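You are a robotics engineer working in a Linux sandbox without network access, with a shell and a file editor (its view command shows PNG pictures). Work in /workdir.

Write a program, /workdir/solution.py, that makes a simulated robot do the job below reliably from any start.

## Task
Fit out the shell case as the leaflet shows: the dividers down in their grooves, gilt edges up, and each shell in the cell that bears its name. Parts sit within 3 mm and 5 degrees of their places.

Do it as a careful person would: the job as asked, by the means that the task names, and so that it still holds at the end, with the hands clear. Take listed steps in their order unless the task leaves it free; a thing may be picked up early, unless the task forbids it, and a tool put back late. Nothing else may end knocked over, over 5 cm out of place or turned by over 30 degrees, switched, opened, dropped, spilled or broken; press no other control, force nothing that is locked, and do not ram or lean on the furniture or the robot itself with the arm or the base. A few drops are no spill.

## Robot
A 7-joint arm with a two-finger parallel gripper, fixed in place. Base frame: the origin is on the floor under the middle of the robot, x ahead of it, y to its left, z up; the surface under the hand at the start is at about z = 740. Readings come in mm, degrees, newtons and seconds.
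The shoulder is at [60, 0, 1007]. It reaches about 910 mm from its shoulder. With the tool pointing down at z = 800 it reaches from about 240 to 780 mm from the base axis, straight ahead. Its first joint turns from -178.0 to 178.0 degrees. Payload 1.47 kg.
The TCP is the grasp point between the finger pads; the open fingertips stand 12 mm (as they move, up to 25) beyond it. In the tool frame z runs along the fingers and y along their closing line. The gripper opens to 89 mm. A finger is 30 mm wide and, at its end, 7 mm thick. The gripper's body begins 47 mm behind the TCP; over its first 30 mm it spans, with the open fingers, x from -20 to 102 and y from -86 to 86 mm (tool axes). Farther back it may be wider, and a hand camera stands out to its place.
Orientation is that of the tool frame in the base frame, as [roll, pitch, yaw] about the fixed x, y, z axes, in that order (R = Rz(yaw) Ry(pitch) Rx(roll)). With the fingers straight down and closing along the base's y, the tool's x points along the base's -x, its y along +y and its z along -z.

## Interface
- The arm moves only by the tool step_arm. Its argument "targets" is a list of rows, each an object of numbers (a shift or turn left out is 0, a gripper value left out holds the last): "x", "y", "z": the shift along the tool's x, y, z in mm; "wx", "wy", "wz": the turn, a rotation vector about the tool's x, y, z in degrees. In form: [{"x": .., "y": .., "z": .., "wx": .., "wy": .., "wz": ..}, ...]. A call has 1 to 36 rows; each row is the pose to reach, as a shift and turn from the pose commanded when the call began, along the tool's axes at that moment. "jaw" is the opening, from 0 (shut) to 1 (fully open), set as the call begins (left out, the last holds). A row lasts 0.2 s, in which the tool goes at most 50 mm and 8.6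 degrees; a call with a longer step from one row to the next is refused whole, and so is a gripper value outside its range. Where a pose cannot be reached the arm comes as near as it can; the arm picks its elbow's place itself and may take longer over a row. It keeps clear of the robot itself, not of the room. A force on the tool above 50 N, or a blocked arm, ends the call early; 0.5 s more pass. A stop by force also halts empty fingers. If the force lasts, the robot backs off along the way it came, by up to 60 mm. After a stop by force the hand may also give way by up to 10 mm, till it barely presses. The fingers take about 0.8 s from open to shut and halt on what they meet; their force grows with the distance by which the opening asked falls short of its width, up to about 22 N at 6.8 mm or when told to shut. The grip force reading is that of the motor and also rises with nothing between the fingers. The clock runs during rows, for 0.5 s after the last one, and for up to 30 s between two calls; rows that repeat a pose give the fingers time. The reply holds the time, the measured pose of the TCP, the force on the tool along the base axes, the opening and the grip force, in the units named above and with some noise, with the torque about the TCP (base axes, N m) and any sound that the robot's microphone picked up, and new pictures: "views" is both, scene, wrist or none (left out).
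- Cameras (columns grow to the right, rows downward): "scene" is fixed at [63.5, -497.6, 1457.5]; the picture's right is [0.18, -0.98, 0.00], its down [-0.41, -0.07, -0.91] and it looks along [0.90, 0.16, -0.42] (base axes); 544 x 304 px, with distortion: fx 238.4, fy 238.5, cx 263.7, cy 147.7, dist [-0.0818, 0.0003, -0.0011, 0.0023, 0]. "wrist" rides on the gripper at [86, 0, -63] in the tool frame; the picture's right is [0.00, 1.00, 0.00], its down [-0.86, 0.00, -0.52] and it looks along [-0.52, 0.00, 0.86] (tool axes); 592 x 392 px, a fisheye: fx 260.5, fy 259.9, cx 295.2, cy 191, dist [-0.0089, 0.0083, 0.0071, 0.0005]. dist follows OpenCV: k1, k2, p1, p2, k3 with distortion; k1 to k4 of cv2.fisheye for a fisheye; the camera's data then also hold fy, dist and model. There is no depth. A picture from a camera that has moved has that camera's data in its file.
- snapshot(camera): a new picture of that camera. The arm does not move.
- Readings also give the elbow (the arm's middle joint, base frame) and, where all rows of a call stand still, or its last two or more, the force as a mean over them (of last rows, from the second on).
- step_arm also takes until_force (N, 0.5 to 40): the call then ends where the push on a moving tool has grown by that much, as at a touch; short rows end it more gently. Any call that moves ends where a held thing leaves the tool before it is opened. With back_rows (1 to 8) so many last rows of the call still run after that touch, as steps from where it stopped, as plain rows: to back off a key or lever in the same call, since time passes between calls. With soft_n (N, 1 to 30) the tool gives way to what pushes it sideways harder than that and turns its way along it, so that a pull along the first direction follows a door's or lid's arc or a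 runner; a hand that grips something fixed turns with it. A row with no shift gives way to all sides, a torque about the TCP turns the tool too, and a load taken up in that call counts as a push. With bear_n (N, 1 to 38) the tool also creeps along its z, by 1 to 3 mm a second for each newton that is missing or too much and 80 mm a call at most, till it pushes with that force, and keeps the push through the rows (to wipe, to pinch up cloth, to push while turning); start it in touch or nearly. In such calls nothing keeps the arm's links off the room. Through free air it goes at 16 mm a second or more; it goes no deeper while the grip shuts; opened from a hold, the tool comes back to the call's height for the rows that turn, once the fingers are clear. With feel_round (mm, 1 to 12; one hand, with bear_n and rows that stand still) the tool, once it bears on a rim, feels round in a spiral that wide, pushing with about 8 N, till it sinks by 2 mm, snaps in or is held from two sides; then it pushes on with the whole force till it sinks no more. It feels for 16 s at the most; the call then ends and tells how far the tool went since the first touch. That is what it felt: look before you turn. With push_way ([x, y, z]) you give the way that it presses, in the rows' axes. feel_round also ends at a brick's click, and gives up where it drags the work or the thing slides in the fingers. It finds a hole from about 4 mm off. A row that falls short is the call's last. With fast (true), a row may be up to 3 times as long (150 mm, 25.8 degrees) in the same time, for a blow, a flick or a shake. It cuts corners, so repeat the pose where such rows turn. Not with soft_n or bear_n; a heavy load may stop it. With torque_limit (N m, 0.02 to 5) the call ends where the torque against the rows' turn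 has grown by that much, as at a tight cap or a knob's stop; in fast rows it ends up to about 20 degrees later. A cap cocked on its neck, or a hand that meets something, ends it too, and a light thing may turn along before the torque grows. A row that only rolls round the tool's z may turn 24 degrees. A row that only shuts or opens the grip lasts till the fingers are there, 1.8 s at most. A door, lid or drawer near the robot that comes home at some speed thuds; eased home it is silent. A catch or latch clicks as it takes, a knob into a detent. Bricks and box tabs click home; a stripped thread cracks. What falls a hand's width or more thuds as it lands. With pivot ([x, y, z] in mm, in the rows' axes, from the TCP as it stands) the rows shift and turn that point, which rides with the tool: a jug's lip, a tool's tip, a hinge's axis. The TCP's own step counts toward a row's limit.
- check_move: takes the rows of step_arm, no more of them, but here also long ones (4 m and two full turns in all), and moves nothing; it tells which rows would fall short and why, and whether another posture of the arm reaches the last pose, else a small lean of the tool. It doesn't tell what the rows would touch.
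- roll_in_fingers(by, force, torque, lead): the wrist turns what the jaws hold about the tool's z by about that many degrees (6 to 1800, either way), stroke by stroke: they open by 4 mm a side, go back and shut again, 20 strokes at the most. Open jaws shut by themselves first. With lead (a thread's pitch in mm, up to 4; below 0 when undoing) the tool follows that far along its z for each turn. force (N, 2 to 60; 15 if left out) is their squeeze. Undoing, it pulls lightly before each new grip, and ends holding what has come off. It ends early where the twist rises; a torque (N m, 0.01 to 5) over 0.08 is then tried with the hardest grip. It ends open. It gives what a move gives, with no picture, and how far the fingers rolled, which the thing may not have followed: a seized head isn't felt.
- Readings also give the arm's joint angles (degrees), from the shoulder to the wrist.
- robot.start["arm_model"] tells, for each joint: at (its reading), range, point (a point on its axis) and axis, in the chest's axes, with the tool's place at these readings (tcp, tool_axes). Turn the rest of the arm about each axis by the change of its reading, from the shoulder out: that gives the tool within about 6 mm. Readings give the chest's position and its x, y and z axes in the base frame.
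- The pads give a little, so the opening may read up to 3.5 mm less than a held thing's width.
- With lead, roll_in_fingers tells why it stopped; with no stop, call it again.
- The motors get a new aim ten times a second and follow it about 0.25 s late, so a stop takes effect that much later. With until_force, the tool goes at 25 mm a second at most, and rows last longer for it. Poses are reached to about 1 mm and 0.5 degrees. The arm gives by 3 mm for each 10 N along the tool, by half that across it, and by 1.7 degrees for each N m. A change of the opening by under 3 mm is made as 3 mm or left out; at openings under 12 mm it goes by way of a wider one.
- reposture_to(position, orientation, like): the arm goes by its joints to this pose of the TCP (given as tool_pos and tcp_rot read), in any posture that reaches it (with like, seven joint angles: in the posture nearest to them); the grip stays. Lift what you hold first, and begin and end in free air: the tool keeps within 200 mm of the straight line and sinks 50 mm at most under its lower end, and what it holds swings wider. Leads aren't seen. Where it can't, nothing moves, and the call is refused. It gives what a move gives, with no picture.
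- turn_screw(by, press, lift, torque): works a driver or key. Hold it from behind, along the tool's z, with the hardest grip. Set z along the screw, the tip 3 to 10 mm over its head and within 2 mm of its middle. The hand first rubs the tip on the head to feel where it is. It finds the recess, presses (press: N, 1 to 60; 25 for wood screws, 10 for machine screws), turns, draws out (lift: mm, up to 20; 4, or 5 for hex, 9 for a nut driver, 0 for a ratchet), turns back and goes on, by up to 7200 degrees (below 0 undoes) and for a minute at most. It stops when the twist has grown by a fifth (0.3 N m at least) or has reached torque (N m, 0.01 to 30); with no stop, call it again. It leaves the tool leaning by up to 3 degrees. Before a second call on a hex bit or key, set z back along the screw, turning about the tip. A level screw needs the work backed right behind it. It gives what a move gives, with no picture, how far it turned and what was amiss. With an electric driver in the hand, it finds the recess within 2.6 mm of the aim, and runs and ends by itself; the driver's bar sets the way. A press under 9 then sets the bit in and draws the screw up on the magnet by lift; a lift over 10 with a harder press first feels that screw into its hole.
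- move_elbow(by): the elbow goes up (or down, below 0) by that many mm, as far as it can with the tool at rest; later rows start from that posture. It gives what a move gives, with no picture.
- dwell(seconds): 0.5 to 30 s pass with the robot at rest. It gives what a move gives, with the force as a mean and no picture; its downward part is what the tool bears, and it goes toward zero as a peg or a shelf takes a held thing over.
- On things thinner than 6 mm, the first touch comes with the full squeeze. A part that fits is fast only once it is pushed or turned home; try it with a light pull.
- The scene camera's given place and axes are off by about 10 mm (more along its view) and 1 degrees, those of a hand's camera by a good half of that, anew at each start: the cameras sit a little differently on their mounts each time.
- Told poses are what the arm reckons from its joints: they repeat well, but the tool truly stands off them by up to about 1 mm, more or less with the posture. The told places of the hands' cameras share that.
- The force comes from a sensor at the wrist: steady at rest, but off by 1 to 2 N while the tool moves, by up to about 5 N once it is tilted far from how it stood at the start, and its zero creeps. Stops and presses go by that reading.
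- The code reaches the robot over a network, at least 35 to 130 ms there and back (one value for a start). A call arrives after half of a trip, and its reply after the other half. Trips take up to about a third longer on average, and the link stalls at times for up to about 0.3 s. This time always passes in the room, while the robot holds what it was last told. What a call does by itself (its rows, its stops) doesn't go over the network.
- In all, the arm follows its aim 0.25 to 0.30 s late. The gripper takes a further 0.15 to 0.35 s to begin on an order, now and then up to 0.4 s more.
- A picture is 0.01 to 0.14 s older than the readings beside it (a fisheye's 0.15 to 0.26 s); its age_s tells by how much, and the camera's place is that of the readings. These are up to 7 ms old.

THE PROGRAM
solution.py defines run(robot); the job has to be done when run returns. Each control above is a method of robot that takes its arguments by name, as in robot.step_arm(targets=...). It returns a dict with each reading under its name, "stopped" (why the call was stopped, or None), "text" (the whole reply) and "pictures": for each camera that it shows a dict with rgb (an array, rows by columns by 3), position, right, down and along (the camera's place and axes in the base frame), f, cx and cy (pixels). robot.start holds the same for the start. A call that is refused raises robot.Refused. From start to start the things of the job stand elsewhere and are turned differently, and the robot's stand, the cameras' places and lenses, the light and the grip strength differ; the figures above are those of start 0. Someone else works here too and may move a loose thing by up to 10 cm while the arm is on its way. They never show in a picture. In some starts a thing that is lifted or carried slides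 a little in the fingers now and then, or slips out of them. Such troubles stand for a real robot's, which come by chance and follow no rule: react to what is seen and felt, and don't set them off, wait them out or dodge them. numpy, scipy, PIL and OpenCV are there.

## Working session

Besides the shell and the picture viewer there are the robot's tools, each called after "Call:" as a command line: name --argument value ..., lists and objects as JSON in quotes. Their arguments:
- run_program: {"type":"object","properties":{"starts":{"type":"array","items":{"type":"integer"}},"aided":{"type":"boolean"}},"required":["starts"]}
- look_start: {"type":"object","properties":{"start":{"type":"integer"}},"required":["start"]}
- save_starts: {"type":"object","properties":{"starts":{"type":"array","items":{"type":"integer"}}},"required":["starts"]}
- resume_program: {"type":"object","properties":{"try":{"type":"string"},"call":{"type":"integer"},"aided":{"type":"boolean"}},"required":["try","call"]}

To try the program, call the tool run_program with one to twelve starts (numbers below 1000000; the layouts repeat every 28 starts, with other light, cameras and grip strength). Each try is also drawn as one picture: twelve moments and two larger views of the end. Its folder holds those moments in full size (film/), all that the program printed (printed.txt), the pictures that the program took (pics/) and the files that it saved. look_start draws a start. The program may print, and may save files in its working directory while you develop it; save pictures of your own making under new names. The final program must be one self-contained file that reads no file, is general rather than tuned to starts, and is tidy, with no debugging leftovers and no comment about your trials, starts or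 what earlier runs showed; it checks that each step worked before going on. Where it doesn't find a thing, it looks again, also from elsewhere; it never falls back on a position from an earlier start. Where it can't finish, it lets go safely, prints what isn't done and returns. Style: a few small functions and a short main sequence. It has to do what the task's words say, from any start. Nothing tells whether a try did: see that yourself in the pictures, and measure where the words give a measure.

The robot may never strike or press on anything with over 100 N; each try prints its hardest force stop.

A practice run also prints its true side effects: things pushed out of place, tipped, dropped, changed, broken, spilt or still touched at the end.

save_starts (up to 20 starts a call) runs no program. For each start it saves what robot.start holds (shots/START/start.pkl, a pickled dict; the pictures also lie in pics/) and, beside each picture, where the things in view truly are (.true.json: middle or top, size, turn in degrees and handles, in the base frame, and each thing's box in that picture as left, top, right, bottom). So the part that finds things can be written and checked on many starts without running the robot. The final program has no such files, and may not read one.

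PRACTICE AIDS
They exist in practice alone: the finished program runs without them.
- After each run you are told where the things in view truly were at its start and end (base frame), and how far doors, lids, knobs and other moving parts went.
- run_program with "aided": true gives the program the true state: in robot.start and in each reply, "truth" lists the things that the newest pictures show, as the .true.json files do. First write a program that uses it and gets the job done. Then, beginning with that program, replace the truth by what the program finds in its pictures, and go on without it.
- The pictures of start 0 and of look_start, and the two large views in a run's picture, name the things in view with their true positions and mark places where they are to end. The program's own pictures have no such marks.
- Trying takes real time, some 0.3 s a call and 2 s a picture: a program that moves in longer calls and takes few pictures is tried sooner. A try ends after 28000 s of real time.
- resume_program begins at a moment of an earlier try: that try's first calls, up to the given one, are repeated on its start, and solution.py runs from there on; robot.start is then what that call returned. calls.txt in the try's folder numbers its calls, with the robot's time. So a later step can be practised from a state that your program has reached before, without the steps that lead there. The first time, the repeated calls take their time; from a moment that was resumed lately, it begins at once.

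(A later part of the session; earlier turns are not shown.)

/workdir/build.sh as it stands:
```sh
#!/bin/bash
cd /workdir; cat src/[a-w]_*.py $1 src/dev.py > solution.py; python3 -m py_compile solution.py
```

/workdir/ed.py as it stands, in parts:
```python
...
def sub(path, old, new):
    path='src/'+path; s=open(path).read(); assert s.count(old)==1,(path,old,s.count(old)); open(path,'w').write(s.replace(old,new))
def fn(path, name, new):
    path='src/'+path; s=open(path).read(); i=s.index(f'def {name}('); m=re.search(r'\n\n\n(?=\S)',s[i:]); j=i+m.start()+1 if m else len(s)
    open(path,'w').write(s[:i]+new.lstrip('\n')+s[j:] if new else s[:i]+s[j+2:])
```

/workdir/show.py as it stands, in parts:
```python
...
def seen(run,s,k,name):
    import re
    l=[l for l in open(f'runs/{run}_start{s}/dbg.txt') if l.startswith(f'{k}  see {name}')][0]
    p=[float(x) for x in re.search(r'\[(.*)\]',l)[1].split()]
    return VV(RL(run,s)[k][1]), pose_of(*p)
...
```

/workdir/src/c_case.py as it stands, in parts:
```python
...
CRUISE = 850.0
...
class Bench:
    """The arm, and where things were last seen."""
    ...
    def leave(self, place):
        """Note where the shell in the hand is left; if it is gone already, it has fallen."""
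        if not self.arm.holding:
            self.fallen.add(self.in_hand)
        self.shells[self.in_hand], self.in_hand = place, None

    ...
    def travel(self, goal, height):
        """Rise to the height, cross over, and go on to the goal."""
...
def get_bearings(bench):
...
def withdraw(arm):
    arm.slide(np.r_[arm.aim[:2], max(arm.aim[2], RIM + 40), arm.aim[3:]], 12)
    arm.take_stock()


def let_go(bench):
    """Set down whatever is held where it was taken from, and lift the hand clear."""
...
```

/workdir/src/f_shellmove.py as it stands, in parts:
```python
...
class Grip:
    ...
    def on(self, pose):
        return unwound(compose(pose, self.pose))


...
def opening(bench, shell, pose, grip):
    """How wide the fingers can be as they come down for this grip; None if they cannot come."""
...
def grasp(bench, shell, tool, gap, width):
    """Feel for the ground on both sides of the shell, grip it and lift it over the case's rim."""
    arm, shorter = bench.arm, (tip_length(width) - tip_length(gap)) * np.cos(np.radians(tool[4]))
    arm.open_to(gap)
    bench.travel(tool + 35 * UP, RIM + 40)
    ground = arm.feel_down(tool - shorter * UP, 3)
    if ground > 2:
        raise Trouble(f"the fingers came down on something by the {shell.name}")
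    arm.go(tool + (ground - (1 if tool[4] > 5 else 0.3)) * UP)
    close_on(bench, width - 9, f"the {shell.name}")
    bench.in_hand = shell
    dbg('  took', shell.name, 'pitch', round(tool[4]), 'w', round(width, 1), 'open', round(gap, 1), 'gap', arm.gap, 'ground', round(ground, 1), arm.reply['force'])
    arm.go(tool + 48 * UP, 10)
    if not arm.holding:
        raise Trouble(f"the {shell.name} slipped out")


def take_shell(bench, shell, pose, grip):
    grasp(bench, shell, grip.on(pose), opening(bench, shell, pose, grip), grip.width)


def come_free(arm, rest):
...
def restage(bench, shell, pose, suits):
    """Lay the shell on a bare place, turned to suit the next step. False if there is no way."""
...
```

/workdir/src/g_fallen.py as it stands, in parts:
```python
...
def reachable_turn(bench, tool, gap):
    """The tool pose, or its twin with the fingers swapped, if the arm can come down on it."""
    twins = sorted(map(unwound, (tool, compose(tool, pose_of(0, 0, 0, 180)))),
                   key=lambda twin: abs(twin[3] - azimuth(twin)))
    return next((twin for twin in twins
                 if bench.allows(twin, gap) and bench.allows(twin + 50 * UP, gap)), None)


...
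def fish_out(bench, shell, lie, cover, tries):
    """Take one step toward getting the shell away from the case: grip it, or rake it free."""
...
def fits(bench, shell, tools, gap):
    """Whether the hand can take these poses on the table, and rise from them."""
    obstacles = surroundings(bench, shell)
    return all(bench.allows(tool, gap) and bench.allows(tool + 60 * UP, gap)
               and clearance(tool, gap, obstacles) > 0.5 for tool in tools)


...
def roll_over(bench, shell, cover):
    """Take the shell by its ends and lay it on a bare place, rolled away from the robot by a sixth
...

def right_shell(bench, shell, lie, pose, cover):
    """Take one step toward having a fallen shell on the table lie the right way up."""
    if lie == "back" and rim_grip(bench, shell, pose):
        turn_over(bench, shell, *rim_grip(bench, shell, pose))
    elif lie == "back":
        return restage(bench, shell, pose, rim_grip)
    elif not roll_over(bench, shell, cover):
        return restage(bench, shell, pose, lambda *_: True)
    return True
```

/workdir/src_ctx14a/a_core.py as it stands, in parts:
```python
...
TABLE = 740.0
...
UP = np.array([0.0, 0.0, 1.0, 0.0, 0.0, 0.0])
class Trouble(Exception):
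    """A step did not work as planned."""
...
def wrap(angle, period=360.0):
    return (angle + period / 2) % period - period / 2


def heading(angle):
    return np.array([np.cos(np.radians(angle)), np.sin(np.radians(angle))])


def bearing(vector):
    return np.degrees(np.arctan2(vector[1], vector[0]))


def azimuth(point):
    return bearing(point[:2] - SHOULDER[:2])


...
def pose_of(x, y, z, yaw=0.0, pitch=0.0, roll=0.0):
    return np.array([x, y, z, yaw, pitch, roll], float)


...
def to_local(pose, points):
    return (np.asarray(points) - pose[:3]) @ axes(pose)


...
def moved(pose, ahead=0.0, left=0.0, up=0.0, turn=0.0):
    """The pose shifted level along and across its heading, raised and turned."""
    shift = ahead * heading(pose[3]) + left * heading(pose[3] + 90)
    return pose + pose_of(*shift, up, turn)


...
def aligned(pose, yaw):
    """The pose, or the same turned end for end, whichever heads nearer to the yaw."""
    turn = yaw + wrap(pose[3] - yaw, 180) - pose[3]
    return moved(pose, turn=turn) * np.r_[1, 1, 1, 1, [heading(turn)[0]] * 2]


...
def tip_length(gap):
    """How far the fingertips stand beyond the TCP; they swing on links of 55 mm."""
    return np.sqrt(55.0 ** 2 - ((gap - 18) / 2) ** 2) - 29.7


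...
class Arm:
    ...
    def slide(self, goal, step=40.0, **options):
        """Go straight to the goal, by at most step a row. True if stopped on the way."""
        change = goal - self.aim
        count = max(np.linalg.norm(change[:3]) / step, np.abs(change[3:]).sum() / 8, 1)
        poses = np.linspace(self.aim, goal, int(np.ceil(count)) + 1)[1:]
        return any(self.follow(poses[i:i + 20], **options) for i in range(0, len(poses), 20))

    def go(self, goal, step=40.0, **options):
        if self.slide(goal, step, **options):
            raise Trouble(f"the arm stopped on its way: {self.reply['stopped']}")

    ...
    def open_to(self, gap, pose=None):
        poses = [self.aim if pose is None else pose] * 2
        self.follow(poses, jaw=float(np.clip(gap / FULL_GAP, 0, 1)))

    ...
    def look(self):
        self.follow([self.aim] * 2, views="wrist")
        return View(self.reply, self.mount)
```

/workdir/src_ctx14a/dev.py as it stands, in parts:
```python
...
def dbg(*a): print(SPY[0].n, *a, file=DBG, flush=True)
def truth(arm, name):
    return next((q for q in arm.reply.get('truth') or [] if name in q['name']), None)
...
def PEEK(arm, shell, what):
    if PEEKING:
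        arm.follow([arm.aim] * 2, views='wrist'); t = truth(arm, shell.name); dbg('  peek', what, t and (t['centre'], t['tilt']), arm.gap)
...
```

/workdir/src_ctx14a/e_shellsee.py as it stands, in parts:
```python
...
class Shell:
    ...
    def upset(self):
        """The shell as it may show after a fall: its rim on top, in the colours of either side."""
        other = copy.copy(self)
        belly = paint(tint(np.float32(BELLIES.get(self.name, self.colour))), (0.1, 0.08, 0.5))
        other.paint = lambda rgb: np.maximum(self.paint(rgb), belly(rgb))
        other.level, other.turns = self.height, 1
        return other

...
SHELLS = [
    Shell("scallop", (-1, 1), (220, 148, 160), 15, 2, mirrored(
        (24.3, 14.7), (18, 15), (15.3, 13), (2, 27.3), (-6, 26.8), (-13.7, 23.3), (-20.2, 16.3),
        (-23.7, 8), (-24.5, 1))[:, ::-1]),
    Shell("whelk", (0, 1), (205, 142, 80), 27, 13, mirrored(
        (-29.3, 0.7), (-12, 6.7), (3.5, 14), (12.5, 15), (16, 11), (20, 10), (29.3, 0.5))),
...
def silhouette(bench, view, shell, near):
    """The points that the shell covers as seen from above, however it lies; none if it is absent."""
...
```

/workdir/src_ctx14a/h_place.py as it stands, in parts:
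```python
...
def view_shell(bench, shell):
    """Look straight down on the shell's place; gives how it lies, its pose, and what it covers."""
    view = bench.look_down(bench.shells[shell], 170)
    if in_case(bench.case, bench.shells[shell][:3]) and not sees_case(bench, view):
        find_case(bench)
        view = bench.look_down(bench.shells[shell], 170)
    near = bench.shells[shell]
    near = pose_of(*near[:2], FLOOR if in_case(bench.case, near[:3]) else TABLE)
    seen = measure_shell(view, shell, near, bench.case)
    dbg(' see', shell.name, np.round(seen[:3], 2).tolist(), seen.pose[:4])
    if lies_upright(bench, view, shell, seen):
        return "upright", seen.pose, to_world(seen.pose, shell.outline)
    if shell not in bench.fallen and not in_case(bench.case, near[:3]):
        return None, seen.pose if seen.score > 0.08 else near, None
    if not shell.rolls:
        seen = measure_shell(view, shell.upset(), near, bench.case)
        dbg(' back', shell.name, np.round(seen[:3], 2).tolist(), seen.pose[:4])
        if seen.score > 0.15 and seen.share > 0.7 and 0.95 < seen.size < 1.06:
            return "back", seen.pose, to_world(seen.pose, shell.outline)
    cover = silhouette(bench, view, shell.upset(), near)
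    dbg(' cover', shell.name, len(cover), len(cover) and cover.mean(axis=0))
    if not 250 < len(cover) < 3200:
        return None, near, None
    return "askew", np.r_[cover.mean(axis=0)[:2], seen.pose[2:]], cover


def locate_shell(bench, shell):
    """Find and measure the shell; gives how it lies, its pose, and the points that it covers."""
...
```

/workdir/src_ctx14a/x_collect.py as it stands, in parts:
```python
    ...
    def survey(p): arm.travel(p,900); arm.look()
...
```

```bash
cd /workdir && for s in 0 1; do grep -E "LIE|took|peek|TROUB|no fit|LOST|snatch" runs/062_start$s/dbg.txt | awk '{ if ($2=="LIE") printf "\n%s %s %s %s %s |", $1,$3,$4,$5,$8; else if ($2=="took") printf " took w%s g%s gr%s |", $7,$11,$13; else if ($2=="peek") printf " peek %s %s |", $7, $8; else printf " %s |", $0 }'; echo; done
```

```text
74 whelk upright (0, 753.0]) | took w58.5 g57.5 gr0.3 | peek 57) 57.5 |
103 whelk askew (51, 755.0]) | took w58.5 g57.5 gr-0.2 | peek 108) 57.5 |
133 whelk askew (90, 750.0]) | 145 LOST 222.8 grasp>close_on>open_to [635.3   2.7 762.2  23.7  -0.1  -0.1] gap 54.7 | took w58.5 g54.7 gr-0.0 | 146 LOST 223.9 roll_over>grasp [635.1   2.3 789.2  23.7   0.1  -0.1] gap 48.0 | 146 TROUBLE the arm stopped on its way: stopped in row 3: the held thing left the tool; the commanded pose is now the measured one |
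152 whelk askew (90, 750.0]) | took w58.5 g49.1 gr0.1 | 165 LOST 249.1 roll_over>grasp [637.4  -4.4 785.8  30.4   0.1   0. ] gap 42.8 | 165 TROUBLE the arm stopped on its way: stopped in row 3: the held thing left the tool; the commanded pose is now the measured one |
171 whelk askew (90, 750.0]) | took w58.5 g54.7 gr-0.1 | 184 LOST 275.2 roll_over>grasp [640.4  -8.3 795.   30.4  -0.   -0.1] gap 44.0 | 184 TROUBLE the arm stopped on its way: stopped in row 4: the held thing left the tool; the commanded pose is now the measured one |
194 whelk askew (90, 750.0]) | took w58.5 g54.7 gr0.1 | 207 LOST 303.9 roll_over>grasp [646.2 -21.  781.9  33.6   0.2  -0.3] gap 49.1 | 207 TROUBLE the arm stopped on its way: stopped in row 3: the held thing left the tool; the commanded pose is now the measured one |
213 whelk askew (90, 750.0]) | took w58.5 g48.0 gr-0.2 | 226 LOST 329.7 roll_over>grasp [647.6 -26.5 782.7  37.3  -0.   -0.1] gap 50.0 | 226 TROUBLE the arm stopped on its way: stopped in row 3: the held thing left the tool; the commanded pose is now the measured one |
232 whelk askew (90, 750.0]) | took w58.5 g54.5 gr-0.3 | 245 LOST 359.6 roll_over>grasp [650.7 -25.4 790.8  38.    0.2  -0.2] gap 50.8 | 245 TROUBLE the arm stopped on its way: stopped in row 4: the held thing left the tool; the commanded pose is now the measured one |
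258 cowrie upright (0, 750.0]) | took w47.5 g49.1 gr0.0 | peek 57) 49.1 |
294 cowrie upright (0, 750.0]) | took w47.5 g48.9 gr0.2 | peek 57) 48.9 |
328 cowrie upright (0, 750.0]) | took w47.5 g49.1 gr-0.1 | peek 57) 49.1 |
364 cowrie upright (0, 750.0]) | took w47.5 g49.1 gr0.2 | peek 57) 49.1 |
399 cowrie upright (0, 750.0]) | took w47.5 g49.1 gr0.2 | peek 57) 48.9 |
433 cowrie upright (0, 750.0]) | took w47.5 g49.1 gr0.2 | peek 57) 48.9 |
468 cowrie upright (0, 750.0]) | took w47.5 g49.1 gr-0.1 | peek 57) 49.1 |
502 cowrie upright (0, 750.0]) | took w47.5 g49.1 gr0.2 | peek 57) 48.4 |
535 turret upright (0, 749.0]) | took w63.0 g62.4 gr-0.3 | 547 LOST 763.0 roll_over>grasp [394.8   5.8 809.3  87.6  -0.1  -0.2] gap 49.1 | 547 TROUBLE the arm stopped on its way: stopped in row 5: the held thing left the tool; the commanded pose is now the measured one |
563 turret askew (90, 746.0]) | took w63.0 g63.1 gr-0.1 | peek 147) 63.1 |
597 turret askew (134, 746.0]) | took w63.0 g62.0 gr0.1 | peek 164) 60.1 |
627 turret upright (171, 746.0]) | took w63.0 g61.2 gr0.0 | peek 123) 61.2 |
658 turret askew (134, 746.0]) | took w63.0 g62.0 gr0.0 | peek 78) 62.0 |
688 turret askew (90, 746.0]) | took w63.0 g63.1 gr-0.1 | peek 33) 63.1 |
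724 turret askew (90, 746.0]) | took w63.0 g63.1 gr0.2 | peek 34) 63.1 |
758 turret askew (90, 746.0]) | took w63.0 g62.9 gr0.1 | peek 36) 62.9 |
791 olive upright (0, 750.0]) | took w51.6 g50.8 gr0.1 | peek 57) 50.8 |
820 olive askew (56, 751.0]) | took w51.6 g50.8 gr-0.3 | peek 112) 50.8 |
854 olive askew (90, 750.0]) | took w51.6 g50.8 gr0.0 | peek 147) 50.8 |
882 olive askew (135, 750.0]) | took w51.6 g50.8 gr0.1 | peek 168) 50.8 |
910 olive askew (178, 749.0]) | took w51.6 g50.8 gr-0.1 | peek 123) 50.8 |
940 olive askew (135, 750.0]) | took w51.6 g50.8 gr-0.2 | peek 78) 50.8 |
976 olive askew (90, 750.0]) | took w51.6 g50.8 gr0.1 | peek 33) 50.8 |
1004 olive upright (0, 750.0]) | took w51.6 g50.8 gr0.0 | peek 57) 50.8 |

62 whelk upright (0, 753.0]) | took w58.5 g57.7 gr0.2 | peek 57) 57.7 |
93 whelk askew (90, 750.0]) | took w58.5 g50.4 gr-0.1 | 106 LOST 176.4 roll_over>grasp [542.1 -41.7 787.7  62.8  -0.   -0.1] gap 49.6 | 106 TROUBLE the arm stopped on its way: stopped in row 3: the held thing left the tool; the commanded pose is now the measured one |
112 whelk askew (90, 750.0]) | took w58.5 g54.9 gr0.3 | 125 LOST 205.3 roll_over>grasp [543.9 -42.3 809.6  60.4  -0.   -0.2] gap 47.9 | 125 TROUBLE the arm stopped on its way: stopped in row 5: the held thing left the tool; the commanded pose is now the measured one |
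137 whelk askew (132, 749.0]) | took w58.5 g54.9 gr0.1 | 152 LOST 243.2 roll_over>travel [ 577.6 -104.2  861.3  -64.8    5.7   -0. ] gap 47.9 | 152 TROUBLE the arm stopped on its way: stopped in row 5: the held thing left the tool; the commanded pose is now the measured one |
169 whelk askew (90, 750.0]) | 174 no fit | 185   snatch whelk tips -5 short -0.3 gap 43 least 1 got 27.2 True [ 0.4 -0.1  0.1] |
198 whelk askew (90, 750.0]) | took w58.5 g54.9 gr0.1 | 214 LOST 335.8 roll_over>travel [ 594.7 -196.3  892.9    6.3   21.5    0.1] gap 47.9 | 214 TROUBLE the arm stopped on its way: stopped in row 11: the held thing left the tool; the commanded pose is now the measured one |
231 whelk askew (90, 750.0]) | 243 TROUBLE the fingers did not get the whelk | 244 LOST 376.5 let_go>withdraw [ 517.  -108.3  787.7   17.5    0.3   -0.1] gap 44.0 |
249 whelk askew (90, 750.0]) | 261 LOST 400.6 grasp>close_on>open_to [ 514.9 -104.1  761.5   16.1    0.1   -0.2] gap 59.1 | 261 TROUBLE the fingers did not get the whelk |
272 cowrie upright (0, 750.0]) | took w47.5 g48.7 gr-0.1 | peek 57) 48.7 |
306 cowrie upright (0, 750.0]) | took w47.5 g49.3 gr0.0 | peek 57) 48.7 |
340 cowrie upright (0, 750.0]) | took w47.5 g49.3 gr0.0 | peek 57) 48.7 |
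374 cowrie upright (0, 750.0]) | took w47.5 g48.7 gr0.1 | peek 57) 48.7 |
410 cowrie upright (0, 750.0]) | took w47.5 g49.3 gr0.0 | peek 57) 49.3 |
444 cowrie upright (0, 750.0]) | took w47.5 g48.7 gr0.0 | peek 57) 48.7 |
478 cowrie upright (0, 750.0]) | took w47.5 g49.3 gr0.0 | peek 57) 49.3 |
512 cowrie upright (0, 750.0]) | took w47.5 g49.3 gr-0.1 | peek 57) 49.3 |
545 turret upright (0, 749.0]) | took w63.0 g61.9 gr0.3 | peek 57) 59.1 |
576 turret askew (90, 746.0]) | took w63.0 g63.3 gr0.2 | peek 147) 63.3 |
610 turret askew (134, 746.0]) | took w63.0 g61.9 gr0.0 | peek 168) 61.9 |
639 turret upright (171, 746.0]) | took w63.0 g61.3 gr0.1 | peek 123) 61.3 |
669 turret askew (134, 746.0]) | took w63.0 g61.6 gr0.2 | peek 79) 61.6 |
699 turret askew (71, 747.0]) | took w63.0 g63.6 gr0.2 | peek 15) 63.6 |
728 turret upright (0, 749.0]) | took w63.0 g61.9 gr0.1 | peek 57) 59.1 |
759 turret askew (90, 746.0]) | took w63.0 g63.3 gr0.0 | peek 145) 63.3 |
794 olive upright (0, 750.0]) | took w51.6 g50.7 gr0.0 | peek 57) 50.7 |
825 olive askew (56, 751.0]) | took w51.6 g50.7 gr0.3 | peek 112) 50.7 |
859 olive askew (90, 750.0]) | 864 no fit | 874   snatch olive tips -5 short 0.0 gap 34 least 4 got 19.6 True [ 0.8  0.  -0.5] |
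887 olive askew (90, 750.0]) | took w51.6 g50.7 gr-0.1 | peek 147) 50.7 |
915 olive askew (135, 750.0]) | took w51.6 g50.7 gr0.0 | peek 168) 50.7 |
943 olive askew (178, 749.0]) | took w51.6 g50.7 gr-0.2 | peek 123) 50.7 |
971 olive askew (135, 750.0]) | took w51.6 g50.7 gr0.2 | peek 78) 50.7 |
999 olive askew (90, 750.0]) | took w51.6 g50.7 gr0.0 | peek 33) 50.7 |
```

```bash
cd /workdir && cat > src/x_push.py <<'EOF'


def push(bench, shell, cover, way, mode):
    arm, middle = bench.arm, cover.mean(axis=0)
    across = aligned(pose_of(*middle[:2], TABLE, bearing(np.linalg.svd(cover - middle, False)[2][1])), way)
    spots = to_local(across, cover)
    near = spots[np.abs(spots[:, 1]) < 15, 0].min()
    face, z0, rise, far = mode
    gap = 89 if face == 'pad' else 0
    offset = {'pad': 44.5, 'back': -13.8, 'edge': -15}[face]
    start = moved(across, near + offset - 5, up=tip_length(gap) + z0, turn=0 if face == 'edge' else 90)
    start = reachable_turn(bench, start, gap)
    d = pose_of(*heading(across[3]), 0)
    if start is None or not fits(bench, shell, [start, start + far * d], gap): dbg('no fit'); return None
    arm.open_to(gap); bench.travel(start + 35 * UP, CRUISE); arm.go(start, 8)
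    arm.go(start + 5 * d, 2)
    arm.go(start + (5 + far) * d + rise * UP, 2)
    arm.go(moved(arm.aim, up=0) - 3 * d + 5 * UP, 4)
    withdraw(arm)
    bench.shells[shell] = moved(across, far)
    return across[3]


def run(robot):
    bench = Bench(robot); arm = bench.arm
    get_bearings(bench); bench.rack_middle = pose_of(0, 900, TABLE); survey(bench); dbg('SURVEYED')
    modes = [('pad', 1, 20, 22), ('back', 1, 0, 25), ('edge', 1, 0, 25), ('edge', 1, 18, 25), ('pad', 1, 0, 25), ('edge', 14, 0, 28)]
    for shell in [s for s in SHELLS if s.rolls]:
        locate_shell(bench, shell); bench.fallen.add(shell); way = None
        for k in range(13):
            try:
                lie, pose, cover = locate_shell(bench, shell)
                t = truth(arm, shell.name); dbg('LIE', shell.name, lie, t and (t['tilt'], t['centre'], t['yaw']))
                if t['tilt'] < 5:
                    cover = silhouette(bench, arm.look(), shell.upset(), pose)
                    roll_over(bench, shell, cover) or fish_out(bench, shell, 'askew', cover, 0); way = None
                    dbg('rolled')
                    continue
                mode = modes[k % len(modes)]
                way = push(bench, shell, cover, azimuth(pose) + 180 if way is None else way, mode); dbg('push', mode)
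                if way is None: fish_out(bench, shell, 'askew', cover, 0)
            except Trouble as e:
                dbg('TROUBLE', e); let_go(bench)
EOF
./build.sh src/x_push.py
```

```text
(no output)
```

Call:
run_program --starts '[0,1]' --aided true

```text
start 0: the program ran to its end; ended at 1173 s after 747 calls; force stops 0; side effects: none; picture: runs/063_start0/film.png
truly, at the start (base frame, mm): shell case middle [447.0, 204.0, 757.0], turned 93.0 degrees; long divider middle [521.0, 558.0, 760.0], turned -1.0 degrees; long divider middle [520.0, 510.0, 760.0], turned -1.0 degrees; short divider middle [520.0, 462.0, 760.0], turned -1.0 degrees; short divider middle [519.0, 414.0, 760.0], turned -1.0 degrees; small scallop shell middle [843.0, -110.0, 747.0], turned -37.0 degrees; small whelk shell middle [611.0, -14.0, 753.0], turned 163.0 degrees; small cockle shell middle [741.0, 58.0, 750.0], turned 2.0 degrees; small cowrie shell middle [509.0, -132.0, 750.0], turned -141.0 degrees; small red starfish middle [691.0, 239.0, 747.0], turned -73.0 degrees; small moon snail shell middle [670.0, -237.0, 750.0], turned 87.0 degrees; small turret shell middle [395.0, -1.0, 749.0], turned 177.0 degrees; small urchin shell middle [503.0, -210.0, 751.0], turned -119.0 degrees; small olive shell middle [399.0, -79.0, 750.0], turned 17.0 degrees; divider block middle [520.0, 486.0, 747.0], turned -1.0 degrees
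truly, at the end (base frame, mm): shell case middle [426.0, 122.0, 757.0], turned 94.0 degrees; long divider middle [521.0, 558.0, 760.0], turned -1.0 degrees; long divider middle [520.0, 510.0, 760.0], turned -1.0 degrees; short divider middle [520.0, 462.0, 760.0], turned -1.0 degrees; short divider middle [519.0, 414.0, 760.0], turned -1.0 degrees; small scallop shell middle [843.0, -110.0, 747.0], turned -37.0 degrees; small whelk shell middle [494.0, -38.0, 750.0], turned 3.0 degrees; small cockle shell middle [741.0, 58.0, 750.0], turned 2.0 degrees; small cowrie shell middle [509.0, -132.0, 750.0], turned -141.0 degrees; small red starfish middle [691.0, 239.0, 747.0], turned -73.0 degrees; small moon snail shell middle [670.0, -237.0, 750.0], turned 87.0 degrees; small turret shell middle [530.0, -36.0, 746.0], turned 129.0 degrees; small urchin shell middle [503.0, -210.0, 751.0], turned -119.0 degrees; small olive shell middle [597.0, 84.0, 750.0], turned 9.0 degrees; shell case leaflet middle [923.0, 188.0, 873.0], turned -91.0 degrees; divider block middle [520.0, 486.0, 747.0], turned -1.0 degrees

start 1: the program ran to its end; ended at 1221 s after 754 calls; force stops 0; side effects: none; picture: runs/063_start1/film.png
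truly, at the start (base frame, mm): shell case middle [568.0, 157.0, 757.0], turned 173.0 degrees; long divider middle [578.0, 493.0, 760.0], turned 4.0 degrees; long divider middle [582.0, 445.0, 760.0], turned 4.0 degrees; short divider middle [586.0, 397.0, 760.0], turned 4.0 degrees; short divider middle [589.0, 349.0, 760.0], turned 4.0 degrees; small scallop shell middle [540.0, -251.0, 747.0], turned -96.0 degrees; small whelk shell middle [715.0, -43.0, 753.0], turned 41.0 degrees; small cockle shell middle [380.0, -157.0, 750.0], turned -125.0 degrees; small cowrie shell middle [316.0, -18.0, 750.0], turned 74.0 degrees; small red starfish middle [756.0, 55.0, 747.0], turned 7.0 degrees; small moon snail shell middle [637.0, -19.0, 750.0], turned 155.0 degrees; small turret shell middle [642.0, -120.0, 749.0], turned 61.0 degrees; small urchin shell middle [319.0, 72.0, 751.0], turned 147.0 degrees; small olive shell middle [444.0, -80.0, 750.0], turned -148.0 degrees
truly, at the end (base frame, mm): shell case middle [568.0, 157.0, 757.0], turned 173.0 degrees; long divider middle [578.0, 493.0, 760.0], turned 4.0 degrees; long divider middle [582.0, 445.0, 760.0], turned 4.0 degrees; short divider middle [586.0, 397.0, 760.0], turned 4.0 degrees; short divider middle [589.0, 349.0, 760.0], turned 4.0 degrees; small scallop shell middle [523.0, -263.0, 747.0], turned -93.0 degrees; small whelk shell middle [490.0, -107.0, 750.0], turned 105.0 degrees; small cockle shell middle [380.0, -157.0, 750.0], turned -125.0 degrees; small cowrie shell middle [316.0, -18.0, 750.0], turned 74.0 degrees; small red starfish middle [756.0, 55.0, 747.0], turned 7.0 degrees; small moon snail shell middle [637.0, -19.0, 750.0], turned 155.0 degrees; small turret shell middle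 [554.0, -241.0, 746.0], turned 162.0 degrees; small urchin shell middle [319.0, 72.0, 751.0], turned 147.0 degrees; small olive shell middle [519.0, -112.0, 750.0], turned -67.0 degrees
```

```bash
cd /workdir && for s in 0 1; do grep -E "LIE|push|rolled|TROUB|no fit|LOST|snatch" runs/063_start$s/dbg.txt | awk '{ if ($2=="LIE") printf "\n%s |", $0; else printf " %s |", substr($0,1,50) }'; echo; done
```

```text
74 LIE whelk upright (0, [611.0, -14.0, 753.0], 163.0) | 97 rolled |
104 LIE whelk askew (90, [604.0, -94.0, 750.0], 29.0) | 113 push ('back', 1, 0, 25) |
118 LIE whelk askew (90, [594.0, -74.0, 750.0], 28.0) | 127 push ('edge', 1, 0, 25) |
132 LIE whelk askew (90, [584.0, -53.0, 750.0], 25.0) | 141 push ('edge', 1, 18, 25) |
146 LIE whelk askew (90, [575.0, -32.0, 750.0], 23.0) | 155 push ('pad', 1, 0, 25) |
160 LIE whelk askew (90, [568.0, -10.0, 750.0], 19.0) | 169 push ('edge', 14, 0, 28) |
174 LIE whelk askew (90, [560.0, 15.0, 750.0], 17.0) | 174 no fit | 174 push ('pad', 1, 20, 22) | 186   snatch whelk tips -5 short 0.1 gap 43 least  |
199 LIE whelk askew (90, [573.0, -45.0, 750.0], 18.0) | 208 push ('back', 1, 0, 25) |
213 LIE whelk askew (90, [567.0, -23.0, 750.0], 16.0) | 222 push ('edge', 1, 0, 25) |
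227 LIE whelk askew (90, [561.0, -1.0, 750.0], 13.0) | 236 push ('edge', 1, 18, 25) |
241 LIE whelk askew (90, [558.0, 21.0, 750.0], 11.0) | 241 no fit | 241 push ('pad', 1, 0, 25) | 253   snatch whelk tips -5 short -0.0 gap 43 least |
266 LIE whelk askew (90, [495.0, 0.0, 750.0], 11.0) | 275 push ('edge', 14, 0, 28) |
280 LIE whelk askew (90, [492.0, 26.0, 750.0], 9.0) | 280 no fit | 280 push ('pad', 1, 20, 22) | 292   snatch whelk tips -5 short -0.1 gap 42 least |
310 LIE turret upright (0, [395.0, -1.0, 749.0], 177.0) | 329 rolled |
336 LIE turret askew (90, [583.0, 1.0, 746.0], 119.0) | 345 push ('back', 1, 0, 25) |
350 LIE turret askew (90, [563.0, -11.0, 746.0], 123.0) | 359 push ('edge', 1, 0, 25) |
364 LIE turret askew (90, [543.0, -26.0, 746.0], 126.0) | 373 push ('edge', 1, 18, 25) |
378 LIE turret askew (90, [530.0, -36.0, 746.0], 129.0) | 378 no fit | 378 push ('pad', 1, 0, 25) | 389   snatch turret tips 21 short -0.6 gap 27 leas |
396 LIE turret askew (90, [530.0, -36.0, 746.0], 129.0) | 396 no fit | 396 push ('edge', 14, 0, 28) | 407   snatch turret tips 21 short -0.1 gap 27 leas |
414 LIE turret askew (90, [530.0, -36.0, 746.0], 129.0) | 414 no fit | 414 push ('pad', 1, 20, 22) | 425   snatch turret tips 21 short 0.2 gap 25 least |
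432 LIE turret askew (90, [530.0, -36.0, 746.0], 129.0) | 432 no fit | 432 push ('back', 1, 0, 25) | 443   snatch turret tips 21 short 0.7 gap 25 least |
450 LIE turret askew (90, [530.0, -36.0, 746.0], 129.0) | 450 no fit | 450 push ('edge', 1, 0, 25) | 461   snatch turret tips 21 short 0.2 gap 27 least |
468 LIE turret askew (90, [530.0, -36.0, 746.0], 129.0) | 468 no fit | 468 push ('edge', 1, 18, 25) | 479   snatch turret tips 21 short -0.1 gap 27 leas |
486 LIE turret askew (90, [530.0, -36.0, 746.0], 129.0) | 486 no fit | 486 push ('pad', 1, 0, 25) | 497   snatch turret tips 21 short -0.7 gap 27 leas |
504 LIE turret askew (90, [530.0, -36.0, 746.0], 129.0) | 504 no fit | 504 push ('edge', 14, 0, 28) | 515   snatch turret tips 21 short -0.6 gap 27 leas |
522 LIE turret askew (90, [530.0, -36.0, 746.0], 129.0) | 522 no fit | 522 push ('pad', 1, 20, 22) | 533   snatch turret tips 21 short -0.7 gap 27 leas |
545 LIE olive upright (0, [399.0, -79.0, 750.0], 17.0) | 564 rolled |
571 LIE olive askew (56, [614.0, -105.0, 751.0], 20.0) | 580 push ('back', 1, 0, 25) |
587 LIE olive askew (56, [606.0, -81.0, 751.0], 18.0) | 596 push ('edge', 1, 0, 25) |
601 LIE olive askew (90, [600.0, -59.0, 750.0], 17.0) | 610 push ('edge', 1, 18, 25) |
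615 LIE olive askew (90, [594.0, -40.0, 750.0], 17.0) | 624 push ('pad', 1, 0, 25) |
629 LIE olive askew (90, [587.0, -17.0, 750.0], 15.0) | 638 push ('edge', 14, 0, 28) |
643 LIE olive askew (90, [581.0, 9.0, 750.0], 14.0) | 643 no fit | 643 push ('pad', 1, 20, 22) | 655   snatch olive tips -5 short -0.4 gap 34 least |
668 LIE olive askew (90, [620.0, -48.0, 750.0], 12.0) | 677 push ('back', 1, 0, 25) |
682 LIE olive askew (90, [615.0, -25.0, 750.0], 11.0) | 691 push ('edge', 1, 0, 25) |
696 LIE olive askew (90, [611.0, -2.0, 750.0], 11.0) | 705 push ('edge', 1, 18, 25) |
710 LIE olive askew (90, [607.0, 15.0, 750.0], 11.0) | 719 push ('pad', 1, 0, 25) |
724 LIE olive askew (90, [603.0, 39.0, 750.0], 9.0) | 733 push ('edge', 14, 0, 28) |
738 LIE olive askew (90, [600.0, 66.0, 750.0], 8.0) | 747 push ('pad', 1, 20, 22) |

62 LIE whelk upright (0, [715.0, -43.0, 753.0], 41.0) | 85 rolled |
92 LIE whelk askew (90, [540.0, -49.0, 750.0], 153.0) | 101 push ('back', 1, 0, 25) |
108 LIE whelk askew (90, [529.0, -68.0, 750.0], 151.0) | 117 push ('edge', 1, 0, 25) |
122 LIE whelk askew (90, [516.0, -88.0, 750.0], 148.0) | 131 push ('edge', 1, 18, 25) |
136 LIE whelk askew (90, [503.0, -106.0, 750.0], 145.0) | 145 push ('pad', 1, 0, 25) |
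150 LIE whelk askew (90, [489.0, -123.0, 750.0], 142.0) | 159 push ('edge', 14, 0, 28) |
164 LIE whelk askew (90, [472.0, -142.0, 750.0], 138.0) | 164 no fit | 164 push ('pad', 1, 20, 22) | 176   snatch whelk tips -5 short -0.3 gap 42 least |
189 LIE whelk askew (90, [535.0, -85.0, 750.0], 131.0) | 198 push ('back', 1, 0, 25) |
203 LIE whelk askew (90, [517.0, -99.0, 750.0], 127.0) | 212 push ('edge', 1, 0, 25) |
217 LIE whelk askew (90, [498.0, -112.0, 750.0], 124.0) | 226 push ('edge', 1, 18, 25) |
231 LIE whelk askew (90, [479.0, -123.0, 750.0], 122.0) | 231 no fit | 231 push ('pad', 1, 0, 25) | 243   snatch whelk tips -5 short -0.4 gap 43 least |
256 LIE whelk askew (90, [535.0, -88.0, 750.0], 122.0) | 265 push ('edge', 14, 0, 28) |
270 LIE whelk askew (90, [513.0, -100.0, 750.0], 119.0) | 279 push ('pad', 1, 20, 22) |
289 LIE turret upright (0, [642.0, -120.0, 749.0], 61.0) | 312 rolled |
319 LIE turret askew (90, [575.0, -88.0, 746.0], 110.0) | 328 push ('back', 1, 0, 25) |
333 LIE turret askew (90, [553.0, -98.0, 746.0], 113.0) | 342 push ('edge', 1, 0, 25) |
347 LIE turret askew (90, [531.0, -108.0, 746.0], 116.0) | 347 no fit | 347 push ('edge', 1, 18, 25) | 359   snatch turret tips -5 short 7.8 gap 33 least | 362   snatch turret tips -5 short -0.1 gap 33 leas |
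375 LIE turret askew (90, [593.0, -134.0, 746.0], 123.0) | 384 push ('pad', 1, 0, 25) |
389 LIE turret askew (90, [574.0, -148.0, 746.0], 126.0) | 398 push ('edge', 14, 0, 28) |
403 LIE turret askew (90, [555.0, -163.0, 746.0], 126.0) | 403 no fit | 403 push ('pad', 1, 20, 22) | 415   snatch turret tips -5 short -0.8 gap 33 leas |
428 LIE turret askew (90, [619.0, -200.0, 746.0], 125.0) | 437 push ('back', 1, 0, 25) |
442 LIE turret askew (90, [601.0, -215.0, 746.0], 128.0) | 451 push ('edge', 1, 0, 25) |
456 LIE turret askew (90, [583.0, -231.0, 746.0], 131.0) | 465 push ('edge', 1, 18, 25) |
470 LIE turret askew (126, [572.0, -242.0, 746.0], 124.0) | 470 no fit | 470 push ('pad', 1, 0, 25) | 482   snatch turret tips -4 short 0.0 gap 51 least |
493 LIE turret askew (134, [554.0, -241.0, 746.0], 162.0) | 493 no fit | 493 push ('edge', 14, 0, 28) | 503   snatch turret tips 30 short 0.2 gap 33 least |
510 LIE turret askew (134, [554.0, -241.0, 746.0], 162.0) | 510 no fit | 510 push ('pad', 1, 20, 22) | 520   snatch turret tips 30 short -0.9 gap 33 leas |
532 LIE olive upright (0, [444.0, -80.0, 750.0], -148.0) | 555 rolled |
562 LIE olive askew (56, [579.0, -88.0, 751.0], -70.0) | 571 push ('back', 1, 0, 25) |
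576 LIE olive askew (90, [558.0, -96.0, 750.0], -69.0) | 585 push ('edge', 1, 0, 25) |
590 LIE olive askew (90, [536.0, -105.0, 750.0], -67.0) | 599 push ('edge', 1, 18, 25) |
604 LIE olive askew (90, [519.0, -112.0, 750.0], -67.0) | 604 no fit | 604 push ('pad', 1, 0, 25) | 614   snatch olive tips 30 short -0.1 gap 34 least |
621 LIE olive askew (90, [519.0, -112.0, 750.0], -67.0) | 621 no fit | 621 push ('edge', 14, 0, 28) | 631   snatch olive tips 30 short 0.0 gap 34 least  |
638 LIE olive askew (90, [519.0, -112.0, 750.0], -67.0) | 638 no fit | 638 push ('pad', 1, 20, 22) | 648   snatch olive tips 30 short 0.1 gap 34 least  |
655 LIE olive askew (90, [519.0, -112.0, 750.0], -67.0) | 655 no fit | 655 push ('back', 1, 0, 25) | 665   snatch olive tips 30 short 0.2 gap 34 least  |
672 LIE olive askew (90, [519.0, -112.0, 750.0], -67.0) | 672 no fit | 672 push ('edge', 1, 0, 25) | 682   snatch olive tips 30 short -0.3 gap 34 least |
689 LIE olive askew (90, [519.0, -112.0, 750.0], -67.0) | 689 no fit | 689 push ('edge', 1, 18, 25) | 699   snatch olive tips 30 short 0.3 gap 34 least  |
708 LIE olive askew (90, [519.0, -112.0, 750.0], -67.0) | 708 no fit | 708 push ('pad', 1, 0, 25) | 718   snatch olive tips 30 short -0.4 gap 34 least |
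725 LIE olive askew (90, [519.0, -112.0, 750.0], -67.0) | 725 no fit | 725 push ('edge', 14, 0, 28) | 735   snatch olive tips 30 short 0.0 gap 34 least  |
742 LIE olive askew (90, [519.0, -112.0, 750.0], -67.0) | 742 no fit | 742 push ('pad', 1, 20, 22) | 752   snatch olive tips 30 short -0.2 gap 34 least |
```

```bash
cd /workdir && python - <<'EOF'
from ed import *
fn('g_fallen.py','roll_over','''
def end_grip(bench, shell, pose):
    """The tool poses that take a shell by its ends, and let it go a fifth of a turn on; or None.

    The shell heads toward its thick end; the finger at its point has to get right down.
    """
    across, length = aligned(moved(pose, turn=90), azimuth(pose)), np.ptp(shell.outline[:, 0])
    start = moved(across, 7, up=tip_length(length) + 0.7)
    start[5] = 1.5 * heading(pose[3] - across[3])[1]
    end = pose_of(*across[:2], TABLE + 42, across[3], 70)
    handy = abs(wrap(across[3] - azimuth(pose))) < 60
    return (start, end) if handy and fits(bench, shell, [start, end], length + 16) else None


def roll_over(bench, shell, start, end):
    """Roll a shell that lies on its side away from the robot, low over the table."""
    arm, length = bench.arm, np.ptp(shell.outline[:, 0])
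    grasp(bench, shell, start, length + 16, length)
    arm.slide(end)
    dbg('  roll', arm.pose[4], arm.gap, arm.reply['stopped'])
    PEEK(arm, shell, 'over')
    bench.leave(np.r_[end[:2], TABLE, end[3], 0, 0])
    arm.open_to(length + 10)
    withdraw(arm)
''')
fn('g_fallen.py','right_shell','''
def right_shell(bench, shell, lie, pose):
    """Take one step toward having a fallen shell lie the right way up. False if there is none."""
    plan, step = (rim_grip, turn_over) if lie == "back" else (end_grip, roll_over)
    way = plan(bench, shell, pose)
    if way:
        step(bench, shell, *way)
    return bool(way) or restage(bench, shell, pose, plan)
''')
sub('f_shellmove.py','''arm.reply['force'])
    arm.go(tool + 48 * UP, 10)
    if not arm.holding:
        raise Trouble(f"the {shell.name} slipped out")


def take_shell(bench, shell, pose, grip):
    grasp(bench, shell, grip.on(pose), opening(bench, shell, pose, grip), grip.width)
''','''arm.reply['force'])


def take_shell(bench, shell, pose, grip):
    """Grip the shell, and lift it over the case's rim."""
    grasp(bench, shell, grip.on(pose), opening(bench, shell, pose, grip), grip.width)
    bench.arm.go(grip.on(pose) + 48 * UP, 10)
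    if not bench.arm.holding:
        raise Trouble(f"the {shell.name} slipped out")
''')
sub('f_shellmove.py','''"""Feel for the ground on both sides of the shell, grip it and lift it over the case's rim."""''','''"""Feel for the ground on both sides of the shell, and grip it."""''')
sub('h_place.py','right_shell(bench, shell, lie, pose, cover)','right_shell(bench, shell, lie, pose)')
sub('h_place.py','''    return "askew", np.r_[cover.mean(axis=0)[:2], seen.pose[2:]], cover''','''    return "askew", lengthwise(cover, near[2]), cover''')
open('src/e_shellsee.py','a').write('''

def lengthwise(cover, height):
    """The pose midway between the ends of these points, heading toward the thicker end."""
    middle = cover.mean(axis=0)
    axis = pose_of(*middle[:2], height, bearing(np.linalg.svd(cover - middle, False)[2][0]))
    along = to_local(axis, cover)[:, 0]
    return moved(axis, (along.min() + along.max()) / 2, turn=180 * (np.mean(along ** 3) > 0))
''')
EOF
cat > src/x_roll.py <<'EOF'


def run(robot):
    bench = Bench(robot); arm = bench.arm
    get_bearings(bench); bench.rack_middle = pose_of(0, 900, TABLE); survey(bench); dbg('SURVEYED')
    for shell in [s for s in SHELLS if s.rolls]:
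        locate_shell(bench, shell); bench.fallen.add(shell)
        for k in range(16 if shell.name == 'whelk' else 8):
            try:
                lie, pose, cover = locate_shell(bench, shell)
                t = truth(arm, shell.name); dbg('LIE', shell.name, lie, t and (t['tilt'], t['centre']), 'err', t and to_local(pose, t['centre'])[:2], t and round(wrap(pose[3] - t['yaw'])))
                if not right_shell(bench, shell, 'askew', pose):
                    dbg('no fit'); fish_out(bench, shell, 'askew', cover, 1)
            except Trouble as e:
                dbg('TROUBLE', e); let_go(bench)
EOF
./build.sh src/x_roll.py
cat > rl.sh <<'EOF'
for d in runs/$1_start*; do grep -E "LIE|took| roll|peek|TROUB|no fit|LOST|snatch" $d/dbg.txt | awk '{ if ($2=="LIE") printf "\n%s %s %s %s %s %s %s %s %s %s|", $1,$3,$4,$5,$8,$10,$11,$12,$13,$14; else if ($2=="took") printf " took w%s g%s gr%s |", $7,$11,$13; else if ($2=="roll") printf " roll %d %s |", $3, $4; else printf " %s |", substr($0,1,50) }'; echo; done
EOF
```

```text
(no output)
```

Call:
run_program --starts '[0,1]' --aided true

```text
start 0: the program ran to its end; ended at 2152 s after 1002 calls; force stops 0; side effects: none; picture: runs/064_start0/film.png
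truly, at the start (base frame, mm): shell case middle [447.0, 204.0, 757.0], turned 93.0 degrees; long divider middle [521.0, 558.0, 760.0], turned -1.0 degrees; long divider middle [520.0, 510.0, 760.0], turned -1.0 degrees; short divider middle [520.0, 462.0, 760.0], turned -1.0 degrees; short divider middle [519.0, 414.0, 760.0], turned -1.0 degrees; small scallop shell middle [843.0, -110.0, 747.0], turned -37.0 degrees; small whelk shell middle [611.0, -14.0, 753.0], turned 163.0 degrees; small cockle shell middle [741.0, 58.0, 750.0], turned 2.0 degrees; small cowrie shell middle [509.0, -132.0, 750.0], turned -141.0 degrees; small red starfish middle [691.0, 239.0, 747.0], turned -73.0 degrees; small moon snail shell middle [670.0, -237.0, 750.0], turned 87.0 degrees; small turret shell middle [395.0, -1.0, 749.0], turned 177.0 degrees; small urchin shell middle [503.0, -210.0, 751.0], turned -119.0 degrees; small olive shell middle [399.0, -79.0, 750.0], turned 17.0 degrees; divider block middle [520.0, 486.0, 747.0], turned -1.0 degrees
truly, at the end (base frame, mm): shell case middle [447.0, 204.0, 757.0], turned 93.0 degrees; long divider middle [521.0, 558.0, 760.0], turned -1.0 degrees; long divider middle [520.0, 510.0, 760.0], turned -1.0 degrees; short divider middle [520.0, 462.0, 760.0], turned -1.0 degrees; short divider middle [519.0, 414.0, 760.0], turned -1.0 degrees; small scallop shell middle [843.0, -110.0, 747.0], turned -37.0 degrees; small whelk shell middle [622.0, -1.0, 753.0], turned 161.0 degrees; small cockle shell middle [741.0, 58.0, 750.0], turned 2.0 degrees; small cowrie shell middle [509.0, -132.0, 750.0], turned -141.0 degrees; small moon snail shell middle [670.0, -237.0, 750.0], turned 87.0 degrees; small turret shell middle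 [537.0, -43.0, 749.0], turned 176.0 degrees; small urchin shell middle [503.0, -210.0, 751.0], turned -119.0 degrees; small olive shell middle [460.0, 1.0, 750.0], turned 16.0 degrees

start 1: the program ran to its end; ended at 2406 s after 1001 calls; force stops 0; side effects: none; picture: runs/064_start1/film.png
truly, at the start (base frame, mm): shell case middle [568.0, 157.0, 757.0], turned 173.0 degrees; long divider middle [578.0, 493.0, 760.0], turned 4.0 degrees; long divider middle [582.0, 445.0, 760.0], turned 4.0 degrees; short divider middle [586.0, 397.0, 760.0], turned 4.0 degrees; short divider middle [589.0, 349.0, 760.0], turned 4.0 degrees; small scallop shell middle [540.0, -251.0, 747.0], turned -96.0 degrees; small whelk shell middle [715.0, -43.0, 753.0], turned 41.0 degrees; small cockle shell middle [380.0, -157.0, 750.0], turned -125.0 degrees; small cowrie shell middle [316.0, -18.0, 750.0], turned 74.0 degrees; small red starfish middle [756.0, 55.0, 747.0], turned 7.0 degrees; small moon snail shell middle [637.0, -19.0, 750.0], turned 155.0 degrees; small turret shell middle [642.0, -120.0, 749.0], turned 61.0 degrees; small urchin shell middle [319.0, 72.0, 751.0], turned 147.0 degrees; small olive shell middle [444.0, -80.0, 750.0], turned -148.0 degrees
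truly, at the end (base frame, mm): shell case middle [568.0, 157.0, 757.0], turned 173.0 degrees; long divider middle [578.0, 493.0, 760.0], turned 4.0 degrees; long divider middle [582.0, 445.0, 760.0], turned 4.0 degrees; short divider middle [586.0, 397.0, 760.0], turned 4.0 degrees; short divider middle [589.0, 349.0, 760.0], turned 4.0 degrees; small scallop shell middle [540.0, -251.0, 747.0], turned -96.0 degrees; small whelk shell middle [523.0, -125.0, 753.0], turned 44.0 degrees; small cockle shell middle [380.0, -157.0, 750.0], turned -125.0 degrees; small cowrie shell middle [316.0, -18.0, 750.0], turned 74.0 degrees; small red starfish middle [756.0, 55.0, 747.0], turned 7.0 degrees; small moon snail shell middle [637.0, -19.0, 750.0], turned 155.0 degrees; small turret shell middle [651.0, -103.0, 749.0], turned 63.0 degrees; small urchin shell middle [319.0, 72.0, 751.0], turned 147.0 degrees; small olive shell middle [458.0, -35.0, 750.0], turned -148.0 degrees
```

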